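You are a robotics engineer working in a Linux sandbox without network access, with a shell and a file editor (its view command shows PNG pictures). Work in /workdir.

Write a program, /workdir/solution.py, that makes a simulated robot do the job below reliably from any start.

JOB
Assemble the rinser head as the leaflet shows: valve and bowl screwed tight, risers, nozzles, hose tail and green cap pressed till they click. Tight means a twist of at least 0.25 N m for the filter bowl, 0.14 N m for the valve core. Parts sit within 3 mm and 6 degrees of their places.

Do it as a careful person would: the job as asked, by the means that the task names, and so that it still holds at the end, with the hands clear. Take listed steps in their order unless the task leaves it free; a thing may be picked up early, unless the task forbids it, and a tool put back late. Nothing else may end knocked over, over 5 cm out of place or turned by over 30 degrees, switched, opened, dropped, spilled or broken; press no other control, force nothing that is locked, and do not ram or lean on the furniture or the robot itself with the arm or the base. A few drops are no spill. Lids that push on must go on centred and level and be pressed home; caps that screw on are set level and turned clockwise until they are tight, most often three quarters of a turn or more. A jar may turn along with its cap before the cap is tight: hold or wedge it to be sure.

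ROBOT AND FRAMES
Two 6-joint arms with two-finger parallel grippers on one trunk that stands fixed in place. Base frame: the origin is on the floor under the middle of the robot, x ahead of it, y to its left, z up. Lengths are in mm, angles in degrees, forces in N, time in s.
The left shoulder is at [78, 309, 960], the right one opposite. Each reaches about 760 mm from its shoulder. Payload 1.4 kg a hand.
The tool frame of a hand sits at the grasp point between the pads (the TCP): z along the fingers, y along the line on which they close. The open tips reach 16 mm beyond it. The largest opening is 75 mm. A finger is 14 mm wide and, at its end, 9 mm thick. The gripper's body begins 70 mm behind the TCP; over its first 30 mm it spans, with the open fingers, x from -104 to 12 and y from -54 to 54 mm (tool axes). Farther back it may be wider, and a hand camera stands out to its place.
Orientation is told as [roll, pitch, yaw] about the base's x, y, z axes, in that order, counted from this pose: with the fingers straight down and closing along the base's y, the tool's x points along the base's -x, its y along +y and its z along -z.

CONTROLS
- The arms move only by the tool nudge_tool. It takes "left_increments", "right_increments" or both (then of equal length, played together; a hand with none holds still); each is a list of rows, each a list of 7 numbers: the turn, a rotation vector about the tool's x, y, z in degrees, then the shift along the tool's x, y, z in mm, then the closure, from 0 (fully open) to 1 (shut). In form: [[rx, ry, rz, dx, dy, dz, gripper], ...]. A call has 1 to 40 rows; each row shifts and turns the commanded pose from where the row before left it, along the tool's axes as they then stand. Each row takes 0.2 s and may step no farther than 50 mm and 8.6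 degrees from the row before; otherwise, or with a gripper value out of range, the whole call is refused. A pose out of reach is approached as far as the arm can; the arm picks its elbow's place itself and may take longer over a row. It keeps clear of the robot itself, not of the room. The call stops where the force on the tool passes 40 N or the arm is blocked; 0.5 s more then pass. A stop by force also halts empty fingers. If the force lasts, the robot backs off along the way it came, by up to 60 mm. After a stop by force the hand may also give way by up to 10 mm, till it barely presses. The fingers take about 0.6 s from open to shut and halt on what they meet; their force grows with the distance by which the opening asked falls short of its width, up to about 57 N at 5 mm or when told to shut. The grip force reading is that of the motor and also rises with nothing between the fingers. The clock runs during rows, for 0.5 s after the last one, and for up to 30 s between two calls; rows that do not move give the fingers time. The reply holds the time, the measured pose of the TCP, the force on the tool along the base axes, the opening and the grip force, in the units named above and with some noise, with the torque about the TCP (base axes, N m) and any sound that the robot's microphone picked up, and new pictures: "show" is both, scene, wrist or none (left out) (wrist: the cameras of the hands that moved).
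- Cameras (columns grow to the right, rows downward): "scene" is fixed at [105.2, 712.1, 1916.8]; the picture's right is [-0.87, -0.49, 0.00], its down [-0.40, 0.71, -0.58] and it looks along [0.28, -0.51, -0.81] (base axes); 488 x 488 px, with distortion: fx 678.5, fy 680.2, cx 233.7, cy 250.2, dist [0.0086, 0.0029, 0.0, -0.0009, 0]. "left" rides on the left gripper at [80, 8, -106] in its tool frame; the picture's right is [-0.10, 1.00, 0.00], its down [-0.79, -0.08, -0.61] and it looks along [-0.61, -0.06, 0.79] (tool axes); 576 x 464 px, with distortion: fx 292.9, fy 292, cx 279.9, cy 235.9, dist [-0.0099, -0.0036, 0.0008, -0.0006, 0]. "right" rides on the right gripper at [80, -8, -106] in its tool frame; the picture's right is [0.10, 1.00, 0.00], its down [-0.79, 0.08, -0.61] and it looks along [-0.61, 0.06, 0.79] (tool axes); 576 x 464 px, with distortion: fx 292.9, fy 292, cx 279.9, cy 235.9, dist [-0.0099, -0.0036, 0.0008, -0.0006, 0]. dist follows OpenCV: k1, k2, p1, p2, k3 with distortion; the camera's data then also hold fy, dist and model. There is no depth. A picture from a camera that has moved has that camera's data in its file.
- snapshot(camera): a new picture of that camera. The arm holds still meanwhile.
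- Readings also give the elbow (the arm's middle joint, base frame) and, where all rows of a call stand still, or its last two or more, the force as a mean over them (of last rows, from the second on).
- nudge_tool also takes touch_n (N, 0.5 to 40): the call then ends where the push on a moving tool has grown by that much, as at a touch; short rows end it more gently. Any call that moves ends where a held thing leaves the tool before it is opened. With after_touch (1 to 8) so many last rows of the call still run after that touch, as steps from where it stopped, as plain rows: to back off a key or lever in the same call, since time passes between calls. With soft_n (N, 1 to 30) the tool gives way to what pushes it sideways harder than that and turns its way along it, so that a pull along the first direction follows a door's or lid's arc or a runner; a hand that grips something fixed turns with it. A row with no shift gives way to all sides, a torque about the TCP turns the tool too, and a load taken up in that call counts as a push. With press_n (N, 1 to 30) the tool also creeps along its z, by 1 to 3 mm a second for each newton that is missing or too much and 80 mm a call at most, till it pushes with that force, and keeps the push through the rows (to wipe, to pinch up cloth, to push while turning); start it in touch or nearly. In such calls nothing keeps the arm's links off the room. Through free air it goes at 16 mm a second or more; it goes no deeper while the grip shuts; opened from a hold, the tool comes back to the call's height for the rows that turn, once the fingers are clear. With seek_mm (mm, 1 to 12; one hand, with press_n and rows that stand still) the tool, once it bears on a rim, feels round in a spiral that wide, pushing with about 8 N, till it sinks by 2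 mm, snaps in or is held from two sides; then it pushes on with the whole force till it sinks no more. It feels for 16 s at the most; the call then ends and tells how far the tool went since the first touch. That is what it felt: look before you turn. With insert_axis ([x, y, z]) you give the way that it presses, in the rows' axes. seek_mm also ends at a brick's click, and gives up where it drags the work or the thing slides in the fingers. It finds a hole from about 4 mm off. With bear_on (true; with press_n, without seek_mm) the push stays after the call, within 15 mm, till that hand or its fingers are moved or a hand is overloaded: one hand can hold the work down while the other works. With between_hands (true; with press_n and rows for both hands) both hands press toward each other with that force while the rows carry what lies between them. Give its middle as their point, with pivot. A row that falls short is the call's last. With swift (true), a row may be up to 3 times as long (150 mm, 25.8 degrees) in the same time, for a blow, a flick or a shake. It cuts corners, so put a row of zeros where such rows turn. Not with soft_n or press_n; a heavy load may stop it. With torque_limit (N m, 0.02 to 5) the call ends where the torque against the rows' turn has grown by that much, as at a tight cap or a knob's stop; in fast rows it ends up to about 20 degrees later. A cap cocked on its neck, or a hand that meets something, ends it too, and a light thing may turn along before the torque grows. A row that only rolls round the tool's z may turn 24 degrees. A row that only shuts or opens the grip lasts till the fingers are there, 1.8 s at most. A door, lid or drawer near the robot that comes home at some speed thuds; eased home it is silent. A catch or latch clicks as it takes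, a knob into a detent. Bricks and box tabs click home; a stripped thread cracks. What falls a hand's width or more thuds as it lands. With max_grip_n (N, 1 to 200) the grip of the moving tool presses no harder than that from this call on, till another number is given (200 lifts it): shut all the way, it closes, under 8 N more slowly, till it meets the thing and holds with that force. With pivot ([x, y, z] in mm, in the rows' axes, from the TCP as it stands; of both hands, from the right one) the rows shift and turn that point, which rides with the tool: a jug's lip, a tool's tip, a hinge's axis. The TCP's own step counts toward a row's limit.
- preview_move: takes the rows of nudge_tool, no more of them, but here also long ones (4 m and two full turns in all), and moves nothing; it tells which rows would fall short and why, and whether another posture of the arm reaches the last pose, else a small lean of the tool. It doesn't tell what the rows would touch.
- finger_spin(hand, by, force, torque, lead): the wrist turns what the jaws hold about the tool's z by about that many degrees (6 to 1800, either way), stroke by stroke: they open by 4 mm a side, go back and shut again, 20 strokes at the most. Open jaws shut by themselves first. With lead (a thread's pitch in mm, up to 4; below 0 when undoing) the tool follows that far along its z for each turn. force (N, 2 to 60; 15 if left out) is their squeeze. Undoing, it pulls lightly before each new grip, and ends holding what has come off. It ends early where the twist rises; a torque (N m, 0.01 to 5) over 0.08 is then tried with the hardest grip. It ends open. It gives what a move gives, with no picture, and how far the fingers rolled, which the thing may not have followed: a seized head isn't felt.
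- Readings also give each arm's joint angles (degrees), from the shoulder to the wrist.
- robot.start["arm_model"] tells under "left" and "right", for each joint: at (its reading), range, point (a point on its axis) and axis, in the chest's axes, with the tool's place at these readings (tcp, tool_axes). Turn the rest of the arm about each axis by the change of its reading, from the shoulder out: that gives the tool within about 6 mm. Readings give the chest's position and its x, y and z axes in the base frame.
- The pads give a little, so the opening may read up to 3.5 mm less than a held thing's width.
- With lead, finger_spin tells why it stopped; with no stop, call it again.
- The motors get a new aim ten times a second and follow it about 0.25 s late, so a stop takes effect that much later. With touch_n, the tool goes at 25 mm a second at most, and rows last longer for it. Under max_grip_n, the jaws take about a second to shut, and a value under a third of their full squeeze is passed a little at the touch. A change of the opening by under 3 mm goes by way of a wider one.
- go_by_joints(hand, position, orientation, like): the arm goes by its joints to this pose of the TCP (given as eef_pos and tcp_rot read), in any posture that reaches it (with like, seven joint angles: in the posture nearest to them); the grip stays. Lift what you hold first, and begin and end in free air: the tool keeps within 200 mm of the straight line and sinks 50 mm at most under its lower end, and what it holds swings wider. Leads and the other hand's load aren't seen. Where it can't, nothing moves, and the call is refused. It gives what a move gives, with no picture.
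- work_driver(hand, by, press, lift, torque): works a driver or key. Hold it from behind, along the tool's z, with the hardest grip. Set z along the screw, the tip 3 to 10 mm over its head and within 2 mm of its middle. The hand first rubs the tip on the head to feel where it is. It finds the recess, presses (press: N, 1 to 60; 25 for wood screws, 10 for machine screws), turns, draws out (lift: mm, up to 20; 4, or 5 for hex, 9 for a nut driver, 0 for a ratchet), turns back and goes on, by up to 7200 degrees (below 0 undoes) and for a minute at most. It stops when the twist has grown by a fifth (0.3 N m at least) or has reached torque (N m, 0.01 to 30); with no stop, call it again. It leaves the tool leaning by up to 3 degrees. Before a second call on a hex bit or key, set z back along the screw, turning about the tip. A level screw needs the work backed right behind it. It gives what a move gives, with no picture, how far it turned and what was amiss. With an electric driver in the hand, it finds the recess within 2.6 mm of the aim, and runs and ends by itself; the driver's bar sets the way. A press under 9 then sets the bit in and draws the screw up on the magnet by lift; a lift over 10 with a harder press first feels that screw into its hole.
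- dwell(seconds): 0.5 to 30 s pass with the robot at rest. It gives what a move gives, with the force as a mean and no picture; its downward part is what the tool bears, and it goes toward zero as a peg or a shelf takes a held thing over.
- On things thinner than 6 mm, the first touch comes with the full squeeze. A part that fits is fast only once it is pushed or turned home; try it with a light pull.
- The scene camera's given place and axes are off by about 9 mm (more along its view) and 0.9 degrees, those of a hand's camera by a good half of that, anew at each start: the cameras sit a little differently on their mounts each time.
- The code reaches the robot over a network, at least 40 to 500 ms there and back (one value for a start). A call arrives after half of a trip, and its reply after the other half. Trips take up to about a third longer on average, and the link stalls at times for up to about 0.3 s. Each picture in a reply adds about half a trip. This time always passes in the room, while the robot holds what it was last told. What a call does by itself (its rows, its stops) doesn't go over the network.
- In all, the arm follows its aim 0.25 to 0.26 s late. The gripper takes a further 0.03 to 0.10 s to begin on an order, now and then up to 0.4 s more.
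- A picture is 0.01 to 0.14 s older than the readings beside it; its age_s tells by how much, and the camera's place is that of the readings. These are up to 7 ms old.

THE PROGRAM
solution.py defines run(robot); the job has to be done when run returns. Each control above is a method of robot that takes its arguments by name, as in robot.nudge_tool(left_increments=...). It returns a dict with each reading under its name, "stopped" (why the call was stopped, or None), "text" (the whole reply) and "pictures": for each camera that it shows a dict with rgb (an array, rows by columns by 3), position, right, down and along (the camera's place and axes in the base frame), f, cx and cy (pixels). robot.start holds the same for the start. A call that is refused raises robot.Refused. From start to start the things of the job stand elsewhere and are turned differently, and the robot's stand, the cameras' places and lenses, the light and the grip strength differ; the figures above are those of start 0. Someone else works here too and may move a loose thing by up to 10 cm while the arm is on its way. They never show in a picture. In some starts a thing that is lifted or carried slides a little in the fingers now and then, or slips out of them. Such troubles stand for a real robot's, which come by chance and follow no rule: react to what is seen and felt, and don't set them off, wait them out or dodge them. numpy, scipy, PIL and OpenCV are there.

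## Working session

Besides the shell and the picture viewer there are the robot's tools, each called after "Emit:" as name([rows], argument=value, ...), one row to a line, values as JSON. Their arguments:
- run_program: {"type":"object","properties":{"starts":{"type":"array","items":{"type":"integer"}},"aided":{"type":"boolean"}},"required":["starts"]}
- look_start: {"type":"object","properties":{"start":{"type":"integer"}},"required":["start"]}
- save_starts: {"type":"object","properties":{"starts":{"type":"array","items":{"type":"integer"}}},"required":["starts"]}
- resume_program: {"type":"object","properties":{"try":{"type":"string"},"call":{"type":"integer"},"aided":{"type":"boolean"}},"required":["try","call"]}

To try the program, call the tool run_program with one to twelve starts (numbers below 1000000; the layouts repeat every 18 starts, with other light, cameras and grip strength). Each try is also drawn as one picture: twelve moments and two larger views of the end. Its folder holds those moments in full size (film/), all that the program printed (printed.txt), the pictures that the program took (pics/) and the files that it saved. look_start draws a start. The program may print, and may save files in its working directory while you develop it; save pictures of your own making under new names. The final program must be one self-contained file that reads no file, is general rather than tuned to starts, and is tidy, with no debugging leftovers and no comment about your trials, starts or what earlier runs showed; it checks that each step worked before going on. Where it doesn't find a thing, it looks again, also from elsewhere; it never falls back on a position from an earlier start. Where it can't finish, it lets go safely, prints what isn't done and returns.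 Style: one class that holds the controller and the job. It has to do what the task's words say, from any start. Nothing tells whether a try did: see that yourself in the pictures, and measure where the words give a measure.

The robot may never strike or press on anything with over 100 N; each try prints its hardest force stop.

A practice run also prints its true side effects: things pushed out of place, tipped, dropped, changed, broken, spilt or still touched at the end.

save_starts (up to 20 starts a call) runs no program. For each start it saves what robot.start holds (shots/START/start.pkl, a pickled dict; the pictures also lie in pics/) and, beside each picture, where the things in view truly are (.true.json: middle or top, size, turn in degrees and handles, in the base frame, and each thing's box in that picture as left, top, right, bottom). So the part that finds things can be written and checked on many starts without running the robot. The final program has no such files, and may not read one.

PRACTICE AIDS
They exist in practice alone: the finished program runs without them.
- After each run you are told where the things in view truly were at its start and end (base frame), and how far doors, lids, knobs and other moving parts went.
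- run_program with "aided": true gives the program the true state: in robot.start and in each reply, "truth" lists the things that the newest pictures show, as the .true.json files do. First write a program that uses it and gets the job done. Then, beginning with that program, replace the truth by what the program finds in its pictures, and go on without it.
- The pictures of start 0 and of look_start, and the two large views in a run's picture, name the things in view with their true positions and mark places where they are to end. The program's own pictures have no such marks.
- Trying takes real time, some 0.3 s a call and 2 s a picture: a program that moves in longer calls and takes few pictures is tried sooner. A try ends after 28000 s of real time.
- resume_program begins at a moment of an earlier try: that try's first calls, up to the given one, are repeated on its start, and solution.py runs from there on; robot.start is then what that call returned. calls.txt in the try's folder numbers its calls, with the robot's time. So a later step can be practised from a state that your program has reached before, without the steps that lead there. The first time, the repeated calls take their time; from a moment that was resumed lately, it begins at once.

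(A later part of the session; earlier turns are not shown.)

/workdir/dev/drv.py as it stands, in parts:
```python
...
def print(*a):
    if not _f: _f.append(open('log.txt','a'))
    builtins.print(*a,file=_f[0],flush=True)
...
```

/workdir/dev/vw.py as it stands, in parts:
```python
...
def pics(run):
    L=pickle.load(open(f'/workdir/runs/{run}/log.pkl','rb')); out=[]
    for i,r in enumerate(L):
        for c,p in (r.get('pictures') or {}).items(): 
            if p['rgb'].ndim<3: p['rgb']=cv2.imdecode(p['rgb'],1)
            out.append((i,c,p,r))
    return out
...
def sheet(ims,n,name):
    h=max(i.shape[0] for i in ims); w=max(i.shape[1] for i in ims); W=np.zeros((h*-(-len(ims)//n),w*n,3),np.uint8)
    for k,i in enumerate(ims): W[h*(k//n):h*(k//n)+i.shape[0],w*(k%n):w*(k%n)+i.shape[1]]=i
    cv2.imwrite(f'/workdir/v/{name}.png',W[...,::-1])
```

```bash
cd /workdir; ls; ls dev runs v; cat dev/kin.py dev/drv.py dev/vw.py
```

```text
dev
pics
runs
shots
solution.py
start0
v
dev:
__pycache__
drv.py
fingerfit.py
kin.py
man005.pkl
mfit.py
vw.py

runs:
002_start0
003_start0
003_start10
003_start2
004_start10
005_start11
005_start3
005_start6
006_start0
006_start1
006_start2
006_start3
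006_start4
006_start5
006_start6
006_start7
006_start8
007_start10
007_start11
007_start12
007_start13
007_start14
007_start15
007_start16
007_start17
007_start9

v:
a.png
all0.png
all1.png
b.png
c.png
s0.png
import numpy as np
from scipy.spatial.transform import Rotation as Rot
R0=np.diag([-1.,1,-1])
def rot(rpy): return Rot.from_euler('xyz',rpy,degrees=True).as_matrix()@R0
def rpy(R): return Rot.from_matrix(R@R0).as_euler('xyz',degrees=True)
def rv(v): return Rot.from_rotvec(v,degrees=True).as_matrix()
def logr(R): return Rot.from_matrix(R).as_rotvec(degrees=True)
def unit(v): v=np.asarray(v,float); return v/np.linalg.norm(v)
LO=np.array([-148,-88,2,-88,2,-118.]);HI=np.array([173,118,175,88,178,118.])
L1,L2,L2B,L3,L4,OFF=264.,245.,60.,74.,166.2,44.4
def Ry(a): a=np.radians(a);c,s=np.cos(a),np.sin(a);return np.array([[c,0,s],[0,1,0],[-s,0,c]])
def Rz(a): a=np.radians(a);c,s=np.cos(a),np.sin(a);return np.array([[c,-s,0],[s,c,0],[0,0,1]])
def Rx(a): a=np.radians(a);c,s=np.cos(a),np.sin(a);return np.array([[1,0,0],[0,c,-s],[0,s,c]])
class Arm:
    def __init__(s,hand,st):
        s.h=hand; s.sg=-1 if hand=='left' else 1
        s.c=np.array(st['chest position'],float); s.A=np.array(st['chest axes'],float).T
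        s.b=np.array([60.,-300*s.sg,0])
    def fk(s,q):
        R=Rz(s.sg*q[0]); p=s.b+R@[20,0,0]
        R=R@Ry(q[1]); p=p+R@[0,0,L1]
        R=R@Ry(q[2]); p=p+R@[-L2B,0,L2]
        R=R@Ry(q[3]); p=p+R@[0,0,L3]
        R=R@Rx(s.sg*(q[4]-90))@Rz(s.sg*q[5]); p=p+R@[OFF,0,L4]
        return s.c+s.A@p, s.A@R
    def ik(s,p,R):
        p=s.A.T@(np.asarray(p,float)-s.c)-s.b; R=s.A.T@R
        w=p-R@[OFF,0,L4]
        a=np.degrees(np.arctan2(w[1],w[0])); M=Rz(-a)@R; z=M[:,2]
        t=np.degrees(np.arctan2(z[0],z[2]))%360; q5=np.degrees(np.arcsin(-z[1]))
        N=(Ry(t)@Rx(q5)).T@M; q6=np.degrees(np.arctan2(N[1,0],N[0,0]))
        r=np.hypot(w[0],w[1])-20-L3*np.sin(np.radians(t)); h=w[2]-L3*np.cos(np.radians(t))
        L=np.hypot(L2,L2B); c=(r*r+h*h-L1*L1-L*L)/(2*L1*L)
        if abs(c)>1: return None
        e=np.arccos(c); q2=np.degrees(np.arctan2(r,h)-np.arctan2(L*np.sin(e),L1+L*np.cos(e)))
        q3=np.degrees(e+np.arctan2(L2B,L2))
        return np.array([s.sg*a,q2,q3,t-q2-q3,90+s.sg*q5,s.sg*q6])
    def margin(s,p,R):
        q=s.ik(p,R)
        if q is None: return -99
        return min((q-LO).min(),(HI-q).min(),q[2]-20)
def joints(r,h): return np.delete(np.array(r[h+'_joint angles'],float),2)
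import pickle, time
from kin import *
import builtins
_f=[]
def print(*a):
    if not _f: _f.append(open('log.txt','a'))
    builtins.print(*a,file=_f[0],flush=True)
np.set_printoptions(precision=1,suppress=True,linewidth=200)
CAM={'left':np.array([80,8,-106.]),'right':np.array([80,-8,-106.])}
def tool(az,tilt,roll=0):
    "fingers leaning by tilt toward azimuth az; roll about the fingers"
    return Rz(az)@Ry(-tilt)@R0@Rz(roll)
def pack(r):
    import cv2
    r=dict(r)
    if r.get('pictures'): r['pictures']={c:{**p,'rgb':cv2.imencode('.png',p['rgb'])[1]} for c,p in r['pictures'].items()}
    return r
class Drv:
    def __init__(s,robot):
        s.r=robot; st=s.last=robot.start
        s.arm={h:Arm(h,st) for h in('left','right')}
        s.cmd={h:[np.array(st[h+'_eef_pos']),rot(st[h+'_tcp_rot'])] for h in s.arm}
        s.g={h:(1 if st[h+'_finger_force']>3 else max(0,1-st[h+'_finger_gap']/75)) for h in s.arm}; s.log=[]
    def pose(s,h): return np.array(s.last[h+'_eef_pos']),rot(s.last[h+'_tcp_rot'])
    def rec(s,r,tag=''):
        s.last=r; r['tag']=tag; r['cmd']={h:[a.copy() for a in c] for h,c in s.cmd.items()}; s.log.append(pack(r)); return r
    def rows(s,h,path,g):
        p0,Ra=s.cmd[h]; rows=[]
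        for p,R in path:
            rows.append([float(x) for x in [*logr(Ra.T@R),*(Ra.T@(p-p0)),g]]); p0,Ra=p,R
        return rows
    def path(s,h,p,R,step=30,astep=6,joint=False):
        p0,Ra=s.cmd[h]; p=np.array(p,float); v=logr(Ra.T@R)
        if joint:
            a=s.arm[h]; q0=a.ik(p0,Ra); q1=a.ik(p,R); n=1
            while 1:
                P=[a.fk(q0+(q1-q0)*i/n) for i in range(n+1)]
                if all(np.linalg.norm(b[0]-c[0])<step and np.linalg.norm(logr(b[1].T@c[1]))<astep for b,c in zip(P,P[1:])): return P[1:]
                n+=1
        n=int(max(np.ceil(np.linalg.norm(p-p0)/step),np.ceil(np.linalg.norm(v)/astep),1))
        return [(p0+(p-p0)*i/n,Ra@rv(v*i/n)) for i in range(1,n+1)]
    def go(s,h,p,R=None,g=None,step=35,astep=7,joint=False,hold=1,tag='',quiet=False,**kw):
        if R is None: R=s.cmd[h][1]
        if g is not None: s.g[h]=g
        m=s.arm[h].margin(p,R)
        if m<0: print('UNREACHABLE',h,p,rpy(R),s.arm[h].ik(p,R)); return None
        P=s.path(h,p,R,step,astep,joint); P+=[P[-1]]*hold
        while P:
            Q,P=P[:40],P[40:]
            k=dict(kw)
            if P: k.pop('show',None)
            r=s.r.nudge_tool(**{h+'_increments':s.rows(h,Q,s.g[h])},**k); s.cmd[h]=[np.array(Q[-1][0]),Q[-1][1]]
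            s.rec(r,tag)
            if r['stopped']: break
        if not quiet: s.say(h,tag)
        if r['stopped']: s.cmd[h]=list(s.pose(h))
        return r
    def say(s,h,tag=''):
        r=s.last; p,R=s.pose(h); c=s.cmd[h]
        std=('eef_pos','tcp_rot','ft_force','mean force','wrist_torque','finger_gap','finger_force','joint angles','elbow','joints allow','chest ','time_s')
        ex=[l for l in r['text'].split('\n') if not any(k in l[:25] for k in std)]
        print(f"[{len(s.log)}] {r['time_s']} {tag} {h[0]} p={p} e={p-c[0]} er={logr(R@c[1].T)} F={r[h+'_ft_force']} T={r[h+'_wrist_torque']} gap={r[h+'_finger_gap']} gf={r[h+'_finger_force']}",r['stopped'] or '',*ex)
    def save(s): pickle.dump([s.r.start]+s.log,open('log.pkl','wb'))
    def truth(s,name=None):
        for r in s.log[::-1]+[s.r.start]:
            if 'truth' in r: return [t for t in r['truth'] if name is None or t['name']==name]
import pickle, cv2, numpy as np, json
from kin import *
def proj(pic,P):
    P=np.atleast_2d(np.asarray(P,float))-pic['position']; M=np.array([pic['right'],pic['down'],pic['along']])
    q=P@M.T; x,y=q[:,0]/q[:,2],q[:,1]/q[:,2]; k1,k2,p1,p2,k3=pic['dist']; r2=x*x+y*y; s=1+k1*r2+k2*r2*r2+k3*r2**3
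    return np.c_[pic['f']*(x*s+2*p1*x*y+p2*(r2+2*x*x))+pic['cx'],pic['fy']*(y*s+p1*(r2+2*y*y)+2*p2*x*y)+pic['cy']]
def pics(run):
    L=pickle.load(open(f'/workdir/runs/{run}/log.pkl','rb')); out=[]
    for i,r in enumerate(L):
        for c,p in (r.get('pictures') or {}).items(): 
            if p['rgb'].ndim<3: p['rgb']=cv2.imdecode(p['rgb'],1)
            out.append((i,c,p,r))
    return out
def crop(rgb,u,v,w,h=None,z=3,flip=True,label=None):
    h=h or w
    im=cv2.getRectSubPix(np.ascontiguousarray(rgb),(w,h),(float(u),float(v)))
    if flip: im=im[::-1,::-1]
    im=cv2.resize(im,None,fx=z,fy=z,interpolation=cv2.INTER_CUBIC)
    if label: cv2.putText(im,str(label),(3,12),0,0.45,(255,80,80),1)
    return im
def sheet(ims,n,name):
    h=max(i.shape[0] for i in ims); w=max(i.shape[1] for i in ims); W=np.zeros((h*-(-len(ims)//n),w*n,3),np.uint8)
    for k,i in enumerate(ims): W[h*(k//n):h*(k//n)+i.shape[0],w*(k%n):w*(k%n)+i.shape[1]]=i
    cv2.imwrite(f'/workdir/v/{name}.png',W[...,::-1])
```

```bash
cd /workdir; cat dev/mfit.py dev/fingerfit.py; cat solution.py; cat shots/0/pics/000_scene.true.json | head -c 6000
```

```text
from vw import *
from scipy.optimize import least_squares
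class Cam:
    def __init__(s,pic):
        s.k=pic; M=np.array([pic['right'],pic['down'],pic['along']],float).T; u,_,vt=np.linalg.svd(M); s.R=u@vt; s.p=np.array(pic['position'],float)
        s.im=pic['rgb'].astype(np.float32)
    def pc(s,q):
        pic=s.k; x,y=q[...,0]/q[...,2],q[...,1]/q[...,2]; k1,k2,p1,p2,k3=pic['dist']; r2=np.minimum(x*x+y*y,3); a=1+k1*r2+k2*r2*r2+k3*r2**3
        return np.stack([pic['f']*(x*a+2*p1*x*y+p2*(r2+2*x*x))+pic['cx'],pic['fy']*(y*a+p1*(r2+2*y*y)+2*p2*x*y)+pic['cy']],-1)
    def sample(s,uv,im=None):
        uv=uv.astype(np.float32); return cv2.remap(s.im if im is None else im,uv[...,0],uv[...,1],cv2.INTER_CUBIC,borderMode=cv2.BORDER_REPLICATE)
PAR=dict(rx=60,ry=42,rr=12,rh=2,hx=-92,hy=-35,hr=10,vx=-22,vy=-35,vr=12,vh=6,nx=70,ny=-32,nr=18.5,nh=10,ex=0,ey=0)
def model(P,c):
    "points, tangents, outward directions, kind; manifold frame, top face z=0"
    pts=[];tan=[];kind=[]
    cor=np.array([[-120,-75],[120,-75],[120,75],[-120,75],[-120,-75.]])
    for a,b in zip(cor,cor[1:]):
        t=unit(b-a); n=np.array([t[1],-t[0]]); z=-30 if n@(c[:2]-a)>0 else 0
        for zz in {0,z}:
          for f in np.linspace(.04,.96,24):
            pts.append([*(a+(b-a)*f),zz]); tan.append([*t,0]); kind.append(0 if z==0 else 4 if zz==0 else 5)
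    for x,y,r,h,k in[(-P['rx'],P['ry'],P['rr'],P['rh'],1),(P['rx'],P['ry'],P['rr'],P['rh'],1),(P['hx'],P['hy'],P['hr'],P['rh'],1),(P['vx'],P['vy'],P['vr'],P['vh'],2),(P['nx'],P['ny'],P['nr'],P['nh'],3)]:
        for a in np.arange(24)*np.pi/12:
            n=np.array([np.cos(a),np.sin(a)]); q=np.array([x,y])+r*n
            pts.append([*q,0 if n@(c[:2]-q)>0 else h]); tan.append([-n[1],n[0],0]); kind.append(k)
    return np.array(pts),np.array(tan),np.array(kind)
def measure(cam,R,p,P,L):
    X,T,K=model(P,p); q=(X-p)@R; uv=cam.pc(q); t=cam.pc((X+T*.1-p)@R)-uv; t/=np.linalg.norm(t,axis=1)[:,None]; n=np.c_[-t[:,1],t[:,0]]
    s=np.arange(-L-2,L+2.01,.5); S=cam.sample(uv[:,None]+s[None,:,None]*n[:,None])
    r,g,b=S[...,0],S[...,1],S[...,2]; I=S.mean(-1)
    F=np.where((K==1)[:,None],(b-r)*.8,np.where((K==2)[:,None],(r-b)*.8,I))
    G=(F[:,:-2]-F[:,2:]); G[K==3]=np.abs(G[K==3]); G[K==4]=np.abs(G[K==4]); G=G[:,3:-3]; ss=s[4:-4]
    j=np.clip(G.argmax(1),1,G.shape[1]-2); i=np.arange(len(j)); a,m,c=G[i,j-1],G[i,j],G[i,j+1]
    d=ss[j]+.5*np.clip(.5*(a-c)/np.minimum(a-2*m+c,-1e-3),-1,1)
    u,v=uv.T; fing=(v>190)&(np.abs(u-280)>55)|(v>300)
    ok=(q[:,2]>30)&(u>4)&(u<571)&(v>4)&~fing&(m>5)&(K!=5)
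    return ok,uv+d[:,None]*n,n,K
def resid(cam,R,p,P,m,c):
    ok,z,n,K=m; X=model(P,c)[0]; return ((cam.pc((X-p)@R)-z)*n).sum(1)[ok]
def fit(cam,R,p,P,Ls=(14,8,4,2,2),prior=None):
    for L in Ls:
        m=measure(cam,R,p,P,L); ok,z,n,K=m; X=model(P,p)[0][ok]; z=z[ok]; n=n[ok]
        f=lambda x:np.r_[((cam.pc((X-p-x[:3])@(rv(x[3:])@R))-z)*n).sum(1),x*.02]
        o=least_squares(f,np.zeros(6),loss='cauchy',f_scale=L/6); R=rv(o.x[3:])@R; p=p+o.x[:3]
    e=o.fun[:-6]; return R,p,(np.abs(e)<.7).sum(),len(e),np.median(np.abs(e)),np.sqrt(np.diag(np.linalg.inv(o.jac.T@o.jac)))*.3
def coarse(cam,R,p,P):
    im=cam.im; bl=(im[...,2]-im[...,0]>45)&(im[...,2]>1.25*im[...,1]-5); ye=(im[...,0]-im[...,2]>35)&(im[...,0]>1.15*im[...,1])
    C=np.array([[-P['rx'],P['ry'],1],[P['rx'],P['ry'],1],[P['hx'],P['hy'],1],[P['vx'],P['vy'],3]])
    X=[];Z=[]
    for k,c in enumerate(C):
        uv=cam.pc((c-p)@R); n,l,st,ce=cv2.connectedComponentsWithStats((bl if k<3 else ye).astype(np.uint8))
        best=None
        for j in range(1,n):
            x,y,w,h,A=st[j]; cc=np.array([x+w/2-.5,y+h/2-.5]); d=np.linalg.norm(cc-uv)
            if 40<A<1500 and max(w,h)<60 and x>0 and y>0 and x+w<576 and d<45 and(best is None or d<best[0]): best=(d,cc)
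        if best: X.append(c);Z.append(best[1])
    if len(X)<3: return None
    X=np.array(X);Z=np.array(Z)
    o=least_squares(lambda x:np.r_[(cam.pc((X-p-x[:3])@(rv(x[3:])@R))-Z).ravel(),x[:3]/10,x[3:]/3],np.zeros(6))
    return rv(o.x[3:])@R,p+o.x[:3]
import sys; sys.path.insert(0,'/workdir/dev')
from mfit import *
from scipy.sparse import lil_matrix
np.set_printoptions(precision=2,suppress=True,linewidth=200)
V=[]  # cam, key, gap, nominal mount
def add(r,h,key,rgb=None):
    p=dict(r['pictures'][h]); 
    if rgb is not None: p['rgb']=rgb
    cam=Cam(p); Rt=rot(r[h+'_tcp_rot']); V.append([cam,key,r[h+'_finger_gap'],Rt.T@cam.R,Rt.T@(cam.p-r[h+'_eef_pos'])])
for s in range(18):
    st=pickle.load(open(f'/workdir/shots/{s}/start.pkl','rb'))
    for h in('left','right'): add(st,h,(s,h))
for s in(3,6,11):
    P=pics(f'005_start{s}')
    for i,c,p,r in P:
        if r.get('tag')=='grip' or r.get('tag')=='man' and i%5==0: add(r,'right',(s,'right'))
for h in('left','right'):
    print(h,np.mean([v[4] for v in V if v[1][1]==h],0),np.round(np.mean([v[3] for v in V if v[1][1]==h],0).T,4).tolist())
keys=sorted({v[1] for v in V}); M={k:np.zeros(6) for k in keys}

v=[v for v in V if v[1]==(11,'right')][0]; m0=np.array([-.5,1.3,-3.5,-.47,-.33,-.12])
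def pr(v,X,m): return v[0].pc((X-v[4]-m[:3])@(rv(m[3:])@v[3]))
def tri(l,r,t,cl=None):
    def f(x):
        e=[pr(v,np.array([x[0],-37.5-x[1],x[2]]),m0)-l,pr(v,np.array([x[0],37.5+x[1],x[2]]),m0)-r,[(x[1]-t)*(.01 if cl else 10)]]
        if cl: e+=[pr(v,np.array([x[0],-x[1],x[2]]),m0)-cl[0],pr(v,np.array([x[0],x[1],x[2]]),m0)-cl[1]]
        return np.concatenate(e)
    o=least_squares(f,[0,t,0]); return o.x
O=np.array([tri((191.5,191),(355.5,204.5),1.5,((274.5,196.6),(281.5,197.3))),tri((166,221),(379,238),6,((259,231.3),(292,235))),tri((76,288),(469,323),19),tri((48,329),(482,346),19.5)])
I=np.array([tri((197,191.5),(349.5,204.5),0),tri((198.5,212),(345,221),0),tri((196,240),(344.5,250),0),tri((181,336),(346.5,350),1.5)])
print(O,I)
M[11,'right']=m0
def coarse_mount(k):
    vs=[v for v in V if v[1]==k][:4]; best=np.zeros(3)
    Gs=[]
    for v in vs:
        s=cv2.GaussianBlur(np.sqrt(v[0].im),(0,0),1.2); Gs.append(np.dstack([cv2.Sobel(s.mean(-1),cv2.CV_32F,1,0),cv2.Sobel(s.mean(-1),cv2.CV_32F,0,1)]))
    for rng,stp in((9,1.5),(1.5,.5)):
        g=np.arange(-rng,rng+.01,stp); D=best+np.stack(np.meshgrid(g,g,g),-1).reshape(-1,3); sc=0
        for v,G in zip(vs,Gs):
            X,T,N=pts(O,I,v[2]); uv=pr(v,X,np.zeros(6)); t=pr(v,X+T*.01,np.zeros(6))-uv; t/=np.linalg.norm(t,axis=1)[:,None]; n=np.c_[-t[:,1],t[:,0]]
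            U=v[0].pc((X[None]-v[4]-D[:,None])@v[3]); sc=sc+np.minimum(np.abs((v[0].sample(U,G)*n).sum(-1)),1.5).sum(1)
        best=D[sc.argmax()]
    return np.r_[best,0,0,0]
f=np.linspace(.12,.88,7)[:,None]
def pts(O,I,g):
    X=[];T=[];N=[]
    for sg in(1,-1):
        for A,side in((O,1),(I,-1)):
            B=(A+[0,g/2,0])*[1,sg,1]
            for a,b in zip(B,B[1:]): X.append(a+(b-a)*f); T.append(np.tile(b-a,(7,1))); N.append(np.tile([0,sg*side,0],(7,1)))
        a=(O[0]*[1,.5,1]+[0,g/2,0])*[1,sg,1]; X.append([a,a]); T.append([[0,1,0]]*2); N.append([[0,0,1]]*2)
    return np.vstack(X),np.vstack(T),np.vstack(N)
def pr(v,X,m): return v[0].pc((X-v[4]-m[:3])@(rv(m[3:])@v[3]))
def meas(v,O,I,m,L):
    X,T,N=pts(O,I,v[2]); uv=pr(v,X,m); t=pr(v,X+T*.01,m)-uv; t/=np.linalg.norm(t,axis=1)[:,None]; n=np.c_[-t[:,1],t[:,0]]; n*=np.sign(((pr(v,X+N*.1,m)-uv)*n).sum(1))[:,None]
    s=np.arange(-L-1,L+1.01,.5); S=v[0].sample(uv[:,None]+s[None,:,None]*n[:,None]).mean(-1); S=np.sqrt(np.maximum(S,0))
    G=np.abs(S[:,2:]-S[:,:-2]); ss=s[1:-1]; j=np.clip(G.argmax(1),1,G.shape[1]-2); i=np.arange(len(j)); a,mm,c=G[i,j-1],G[i,j],G[i,j+1]
    d=ss[j]+.5*np.clip(.5*(a-c)/np.minimum(a-2*mm+c,-1e-3),-1,1)
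    ok=(mm>.25)&(uv[:,1]<330)&((v[2]>20)|(N[:,1]*X[:,1]>=0)&(X[:,0]>0))
    return ok,uv+d[:,None]*n,n
def res(v,O,I,m,z): return ((pr(v,pts(O,I,v[2])[0],m)-z[1])*z[2]).sum(1)*z[0]
for k in keys: M[k]=coarse_mount(k)
for it,L in enumerate([4,4,3,3,3,2,2,2,2,2,1.5,1.5,1.5]):
    n=24+6*len(keys); H=np.zeros((n,n)); g=np.zeros(n); E=[]
    for v in V:
        m=M[v[1]]; z=meas(v,O,I,m,L); r=res(v,O,I,m,z); E+=list(np.abs(r[z[0]]))
        J=[(res(v,O+e[:12].reshape(4,3),I+e[12:24].reshape(4,3),m+e[24:],z)-r)/.01 for e in np.eye(30)*.01]
        w=1/(1+(r/(L/4))**2)/.5**2; J=np.array(J).T; k=24+6*keys.index(v[1]); ix=np.r_[0:24,k:k+6]
        H[np.ix_(ix,ix)]+=J.T@(J*w[:,None]); g[ix]+=J.T@(w*r)
    for j,k in enumerate(keys):
        ix=np.arange(24+6*j,30+6*j); w=1/np.array([3,3,3,.3,.3,.3])**2; H[ix,ix]+=w; g[ix]+=w*M[k]
    H[np.arange(24),np.arange(24)]+=.3
    dx=-np.linalg.solve(H,g); O=O+dx[:12].reshape(4,3); I=I+dx[12:24].reshape(4,3)
    for j,k in enumerate(keys): M[k]=M[k]+dx[24+6*j:30+6*j]
    if it%4==0: print(L,len(E),np.median(E).round(2),np.mean(np.array(E)<.5).round(2))
print(O.round(2).tolist(),I.round(2).tolist()); A=np.array(list(M.values())); print(A.mean(0),A.std(0),np.abs(A).max(0))
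for s in(3,6,11): print(s,M[s,'right'])
ims=[]
for v in V[4:6]+V[36:42:2]+V[10:11]:
    im=cv2.resize(np.clip(v[0].im*1.5,0,255).astype(np.uint8)[180:350,40:540],None,fx=1.6,fy=1.6)
    for u in pr(v,pts(O,I,v[2])[0],M[v[1]]): cv2.circle(im,tuple(np.round((u-[40,180]+.5)*1.6-.5).astype(int)),1,(255,0,0),-1)
    ims.append(im)
sheet(ims,2,'a')
import sys; sys.path.insert(0,'/workdir/dev')
from drv import *
SURVEY=[((330,430,1000),0,0),((500,440,990),10,22),((440,430,960),-80,-10),((430,230,960),-75,-5),((500,170,990),-20,25),((340,150,1000),-15,0),((430,150,960),65,0)]
def run(robot):
    d=Drv(robot); T=robot.start['truth']; rng=np.random.default_rng(int(robot.start['left_eef_pos'][0]*10))
    park=lambda h,**k:d.go(h,[270,470 if h=='left' else -470,1000],tool(0,0),g=0,joint=True,step=48,astep=8.4,**k)
    park('right')
    for h,sg in(('left',1),('right',-1)):
        a=d.arm[h]
        for p,az,t in SURVEY: d.go(h,np.array(p)*[1,sg,1],tool(az*sg,t),joint=True,show='wrist',tag='survey',step=48,astep=8.4)
        things=sorted([t for t in T if (t['centre'][1]>60)==(h=='left') and 'board' not in t['name']],key=lambda t:-abs(t['centre'][1]))
        for t in things:
            c=np.array(t['centre']); az0=np.degrees(np.arctan2(c[1]-a.b[1],c[0]-a.b[0]))
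            for k in range(2):
                for n in range(300):
                    R=tool(az0+rng.uniform(-90,90),rng.uniform(-10,10+n/3) if k else rng.uniform(0,15+n/3))
                    p=c-R@(CAM[h]+unit([rng.uniform(-.55,-.25),rng.uniform(-.1,.1),1])*rng.uniform(*((220,280) if k else (170,240))))
                    if a.margin(p,R)>3 and p[2]>833 and (p+R@CAM[h])[2]>850 and p[0]<700 and (p+R@[-104,0,-100])[0]<690+((p+R@[-104,0,-100])[2]-740)*.5: break
                else: continue
                d.go(h,p,R,g=rng.choice([0,.45]),joint=True,show='wrist',tag=t['name'],step=48,astep=8.4)
        d.go(h,d.cmd[h][0]+[-40,0,50],joint=True)
        park(h,show='scene',tag='scene')
    d.save()
{"time_s": 0.0, "things": [{"name": "rinser manifold", "centre": [489.0, -247.0, 760.0], "size": [240.0, 150.0, 40.0], "yaw": 141.0, "tilt": 0, "foot_top_z": [740.0, 780.0], "box": [246, 123, 350, 222]}, {"name": "bowl seal", "centre": [490.0, 140.0, 759.0], "size": [48.0, 48.0, 4.0], "yaw": -90.0, "tilt": 0, "foot_top_z": [757.0, 761.0], "box": [196, 287, 220, 309]}, {"name": "filter cartridge", "centre": [517.0, 373.0, 770.0], "size": [30.0, 30.0, 60.0], "yaw": 96.0, "tilt": 0, "foot_top_z": [740.0, 800.0], "box": [122, 393, 138, 400]}, {"name": "spray bar", "centre": [560.0, 182.0, 762.0], "size": [196.0, 26.0, 26.0], "yaw": -90.0, "tilt": 0, "foot_top_z": [749.0, 775.0], "box": [132, 256, 197, 343]}, {"name": "filter bowl", "centre": [645.0, -52.0, 772.0], "size": [49.0, 49.0, 64.0], "yaw": 45.0, "tilt": 0, "foot_top_z": [740.0, 804.0], "box": [180, 180, 203, 215]}, {"name": "hose tail", "centre": [454.0, 352.0, 763.0], "size": [20.0, 20.0, 46.0], "yaw": 88.0, "tilt": 0, "foot_top_z": [740.0, 786.0]}, {"name": "valve core", "centre": [564.0, 11.0, 769.0], "size": [25.0,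 25.0, 40.0], "yaw": 35.0, "tilt": 0, "foot_top_z": [749.0, 789.0], "box": [202, 226, 215, 242]}, {"name": "valve cap", "centre": [648.0, 102.0, 750.0], "size": [34.0, 34.0, 21.0], "yaw": 176.0, "tilt": 0, "foot_top_z": [740.0, 761.0], "box": [143, 245, 160, 261]}, {"name": "riser pipe", "centre": [566.0, 58.0, 779.0], "size": [16.0, 16.0, 60.0], "yaw": -80.0, "tilt": 0, "foot_top_z": [749.0, 809.0], "box": [191, 235, 201, 258]}, {"name": "riser pipe", "centre": [442.0, -35.0, 770.0], "size": [16.0, 16.0, 60.0], "yaw": -158.0, "tilt": 0, "foot_top_z": [740.0, 800.0], "box": [266, 229, 275, 252]}, {"name": "spray nozzle", "centre": [441.0, 73.0, 762.0], "size": [18.0, 18.0, 25.0], "yaw": -9.0, "tilt": 0, "foot_top_z": [749.0, 774.0], "box": [241, 276, 251, 287]}, {"name": "spray nozzle", "centre": [613.0, 185.0, 753.0], "size": [18.0, 18.0, 25.0], "yaw": -125.0, "tilt": 0, "foot_top_z": [740.0, 765.0], "box": [138, 285, 148, 295]}, {"name": "spray nozzle", "centre": [473.0, -81.0, 753.0], "size": [18.0, 18.0, 25.0], "yaw": -157.0, "tilt": 0, "foot_top_z": [740.0, 765.0], "box": [263, 219, 272, 230]}, {"name": "spray nozzle", "centre": [380.0, -82.0, 753.0], "size": [18.0, 18.0, 25.0], "yaw": -130.0, "tilt": 0, "foot_top_z": [740.0, 765.0], "box": [303, 236, 311, 247]}, {"name": "rinser parts board", "centre": [490.0, 140.0, 753.0], "size": [300.0, 210.0, 26.0], "yaw": -90.0, "tilt": 0, "foot_top_z": [740.0, 766.0], "box": [121, 227, 289, 343]}]}
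```

View /workdir/start0/pics/000_scene.png

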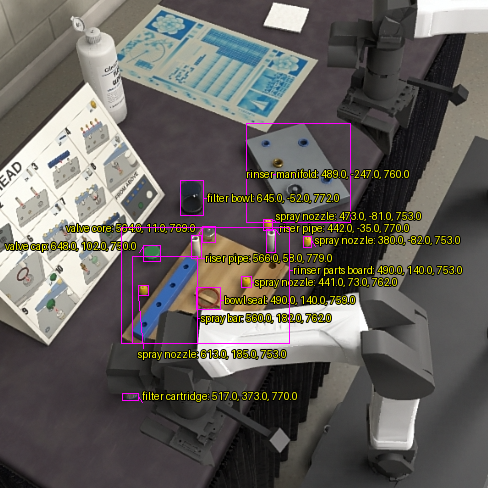

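```bash
cd /workdir; python3 - <<'E'
import pickle,numpy as np
for s in range(18):
    st=pickle.load(open(f'runs/00{6 if s<9 else 7}_start{s}/log.pkl','rb'))[0]
    T=st['truth']
    m=[t for t in T if t['name']=='rinser manifold'][0]
    c=np.array(m['centre'][:2]); a=np.radians(m['yaw']); R=np.array([[np.cos(a),-np.sin(a)],[np.sin(a),np.cos(a)]])
    P=[c+R@p for p in [(-60,46),(60,46),(-90,-35),(-22,-35),(68,-35),(-75,46),(75,46)]]
    b=[t for t in T if 'board' in t['name']][0]
    print(s,m['centre'][:2],m['yaw'],'dist R:',[int(np.linalg.norm(p-[60,-300])) for p in P],'L:',[int(np.linalg.norm(p-[60,300])) for p in P],b['centre'][:2],b['yaw'])
E
```

```text
0 [489.0, -247.0] 141.0 dist R: [447, 357, 521, 472, 416, 459, 347] L: [764, 649, 776, 709, 621, 779, 635] [490.0, 140.0] -90.0
1 [510.0, -194.0] 88.0 dist R: [404, 439, 482, 491, 517, 402, 445] L: [683, 593, 758, 708, 648, 694, 582] [490.0, 240.0] -90.0
2 [503.0, -102.0] -174.0 dist R: [531, 414, 581, 517, 434, 546, 400] L: [672, 597, 638, 588, 527, 682, 588] [490.0, 240.0] -90.0
3 [432.0, -364.0] -101.0 dist R: [428, 426, 356, 343, 347, 431, 428] L: [748, 836, 670, 721, 793, 738, 848] [490.0, 90.0] -90.0
4 [496.0, -275.0] -92.0 dist R: [491, 481, 420, 404, 400, 494, 482] L: [707, 797, 630, 682, 755, 697, 808] [490.0, 90.0] -90.0
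5 [530.0, -190.0] -13.0 dist R: [454, 557, 386, 448, 531, 441, 570] L: [603, 707, 627, 680, 755, 591, 720] [490.0, 140.0] -90.0
6 [507.0, -227.0] 91.0 dist R: [402, 421, 483, 485, 501, 402, 425] L: [712, 615, 783, 730, 664, 724, 603] [490.0, 140.0] -90.0
7 [549.0, -292.0] -95.0 dist R: [543, 532, 472, 457, 451, 547, 533] L: [761, 842, 680, 727, 795, 751, 853] [464.0, 51.0] -89.0
8 [548.0, -301.0] -173.0 dist R: [554, 437, 574, 506, 417, 569, 422] L: [845, 784, 797, 757, 709, 853, 778] [490.0, 40.0] -90.0
9 [535.0, -195.0] 119.0 dist R: [464, 427, 550, 526, 506, 471, 425] L: [734, 616, 782, 716, 631, 749, 602] [490.0, 240.0] -90.0Traceback (most recent call last):
  File "<stdin>", line 8, in <module>
IndexError: list index out of range
```

```bash
cd /workdir; python3 - <<'E'
import pickle,numpy as np,json
for s in range(18):
    T=json.load(open(f'shots/{s}/pics/000_scene.true.json'))['things']
    L=pickle.load(open(f'runs/00{6 if s<9 else 7}_start{s}/log.pkl','rb'))
    T=L[0]['truth']
    m=[t for r in L for t in r.get('truth',[]) if t['name']=='rinser manifold'][0]
    c=np.array(m['centre'][:2]); a=np.radians(m['yaw']); R=np.array([[np.cos(a),-np.sin(a)],[np.sin(a),np.cos(a)]])
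    P=[c+R@p for p in [(-60,46),(60,46),(-90,-35),(-22,-35),(68,-35),(-75,46),(75,46)]]
    b=[t for r in L for t in r.get('truth',[]) if 'board' in t['name']][0]
    print(s,m['centre'][:2],m['yaw'],'dist R:',[int(np.linalg.norm(p-[60,-300])) for p in P],b['centre'][:2],b['yaw'],len(T))
E
ls runs/003_start0 runs/003_start0/pics | head -60; ls runs/004_start10/pics | head -50
```

```text
0 [489.0, -247.0] 141.0 dist R: [447, 357, 521, 472, 416, 459, 347] [490.0, 140.0] -90.0 15
1 [510.0, -194.0] 88.0 dist R: [404, 439, 482, 491, 517, 402, 445] [490.0, 240.0] -90.0 15
2 [503.0, -102.0] -174.0 dist R: [531, 414, 581, 517, 434, 546, 400] [490.0, 240.0] -90.0 15
3 [432.0, -364.0] -101.0 dist R: [428, 426, 356, 343, 347, 431, 428] [490.0, 90.0] -90.0 15
4 [496.0, -275.0] -92.0 dist R: [491, 481, 420, 404, 400, 494, 482] [490.0, 90.0] -90.0 15
5 [530.0, -190.0] -13.0 dist R: [454, 557, 386, 448, 531, 441, 570] [490.0, 140.0] -90.0 15
6 [507.0, -227.0] 91.0 dist R: [402, 421, 483, 485, 501, 402, 425] [490.0, 140.0] -90.0 15
7 [549.0, -292.0] -95.0 dist R: [543, 532, 472, 457, 451, 547, 533] [464.0, 51.0] -89.0 15
8 [548.0, -301.0] -173.0 dist R: [554, 437, 574, 506, 417, 569, 422] [490.0, 40.0] -90.0 15
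9 [535.0, -195.0] 119.0 dist R: [464, 427, 550, 526, 506, 471, 425] [490.0, 240.0] -90.0 15
10 [522.0, -254.0] 55.0 dist R: [390, 474, 441, 478, 535, 381, 486] [490.0, 90.0] -90.0 14
11 [424.0, -115.0] 94.0 dist R: [344, 396, 416, 433, 469, 340, 404] [490.0, 190.0] -90.0 14
12 [546.0, -124.0] -180.0 dist R: [561, 445, 613, 550, 468, 575, 431] [477.0, 195.0] -89.0 15
13 [474.0, -157.0] -11.0 dist R: [415, 513, 342, 401, 483, 403, 525] [490.0, 190.0] -90.0 15
14 [554.0, -306.0] -126.0 dist R: [566, 502, 525, 479, 427, 575, 496] [490.0, 90.0] -90.0 15
15 [478.0, -149.0] 85.0 dist R: [379, 434, 448, 468, 506, 374, 442] [467.0, 212.0] -96.0 15
16 [516.0, -320.0] -94.0 dist R: [507, 504, 433, 422, 425, 509, 506] [513.0, 56.0] -94.0 15
17 [523.0, -156.0] -150.0 dist R: [554, 440, 567, 500, 411, 568, 426] [490.0, 190.0] -90.0 15
runs/003_start0:
calls.txt
film
film.png
log.pkl
pics
printed.txt
solution.py

runs/003_start0/pics:
000_left.json
000_left.png
000_right.json
000_right.png
000_scene.json
000_scene.png
003_right.json
003_right.png
007_right.json
007_right.png
014_left.json
014_left.png
017_left.json
017_left.png
024_left.json
024_left.png
027_left.json
027_left.png
034_left.json
034_left.png
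036_left.json
036_left.png
042_right.json
042_right.png
049_left.json
049_left.png
053_left.json
053_left.png
059_left.json
059_left.png
067_left.json
067_left.png
000_left.json
000_left.png
000_right.json
000_right.png
000_scene.json
000_scene.png
002_left.json
002_left.png
005_left.json
005_left.png
007_right.json
007_right.png
010_right.json
010_right.png
012_right.json
012_right.png
015_right.json
015_right.png
017_right.json
017_right.png
020_right.json
020_right.png
022_right.json
022_right.png
025_right.json
025_right.png
034_left.json
034_left.png
037_left.json
037_left.png
039_left.json
039_left.png
042_left.json
042_left.png
045_left.json
045_left.png
047_left.json
047_left.png
```

```bash
cd /workdir/dev; python3 - <<'E'
from vw import *
for run in('003_start0','003_start2','004_start10'):
    print(run,[(i,c[0],r.get('tag')) for i,c,p,r in pics(run)])
E
```

```text
003_start0 [(0, 's', None), (0, 'r', None), (0, 'l', None), (3, 'r', 'rinser manifold'), (6, 'r', 'rinser manifold'), (11, 'l', 'bowl seal'), (14, 'l', 'bowl seal'), (19, 'l', 'filter cartridge'), (22, 'l', 'filter cartridge'), (27, 'l', 'spray bar'), (29, 'l', 'spray bar'), (33, 'r', 'filter bowl'), (39, 'l', 'hose tail'), (42, 'l', 'hose tail'), (47, 'l', 'valve core'), (53, 'l', 'valve cap')]
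003_start2 [(0, 's', None), (0, 'r', None), (0, 'l', None), (3, 'l', 'hose tail'), (9, 'l', 'valve core'), (11, 'l', 'valve core'), (15, 'l', 'riser pipe'), (18, 'l', 'riser pipe'), (23, 'l', 'riser pipe'), (26, 'l', 'riser pipe')]
004_start10 [(0, 's', None), (0, 'r', None), (0, 'l', None), (2, 'l', 'filter cartridge'), (4, 'l', 'filter cartridge'), (6, 'r', 'filter bowl'), (8, 'r', 'filter bowl'), (10, 'r', 'spray nozzle'), (12, 'r', 'spray nozzle'), (14, 'r', 'spray nozzle'), (16, 'r', 'spray nozzle'), (18, 'r', 'rinser manifold'), (20, 'r', 'rinser manifold'), (27, 'l', 'leaflet'), (29, 'l', 'leaflet'), (31, 'l', 'leaflet'), (33, 'l', 'leaflet'), (35, 'l', 'leaflet'), (37, 'l', 'leaflet')]
```

```bash
cd /workdir/dev; python3 - <<'E'
from vw import *
P=[p for i,c,p,r in pics('004_start10') if r.get('tag')=='leaflet']
sheet([p['rgb'][::-1,::-1] for p in P],3,'a')
E
```

```text
(no output)
```

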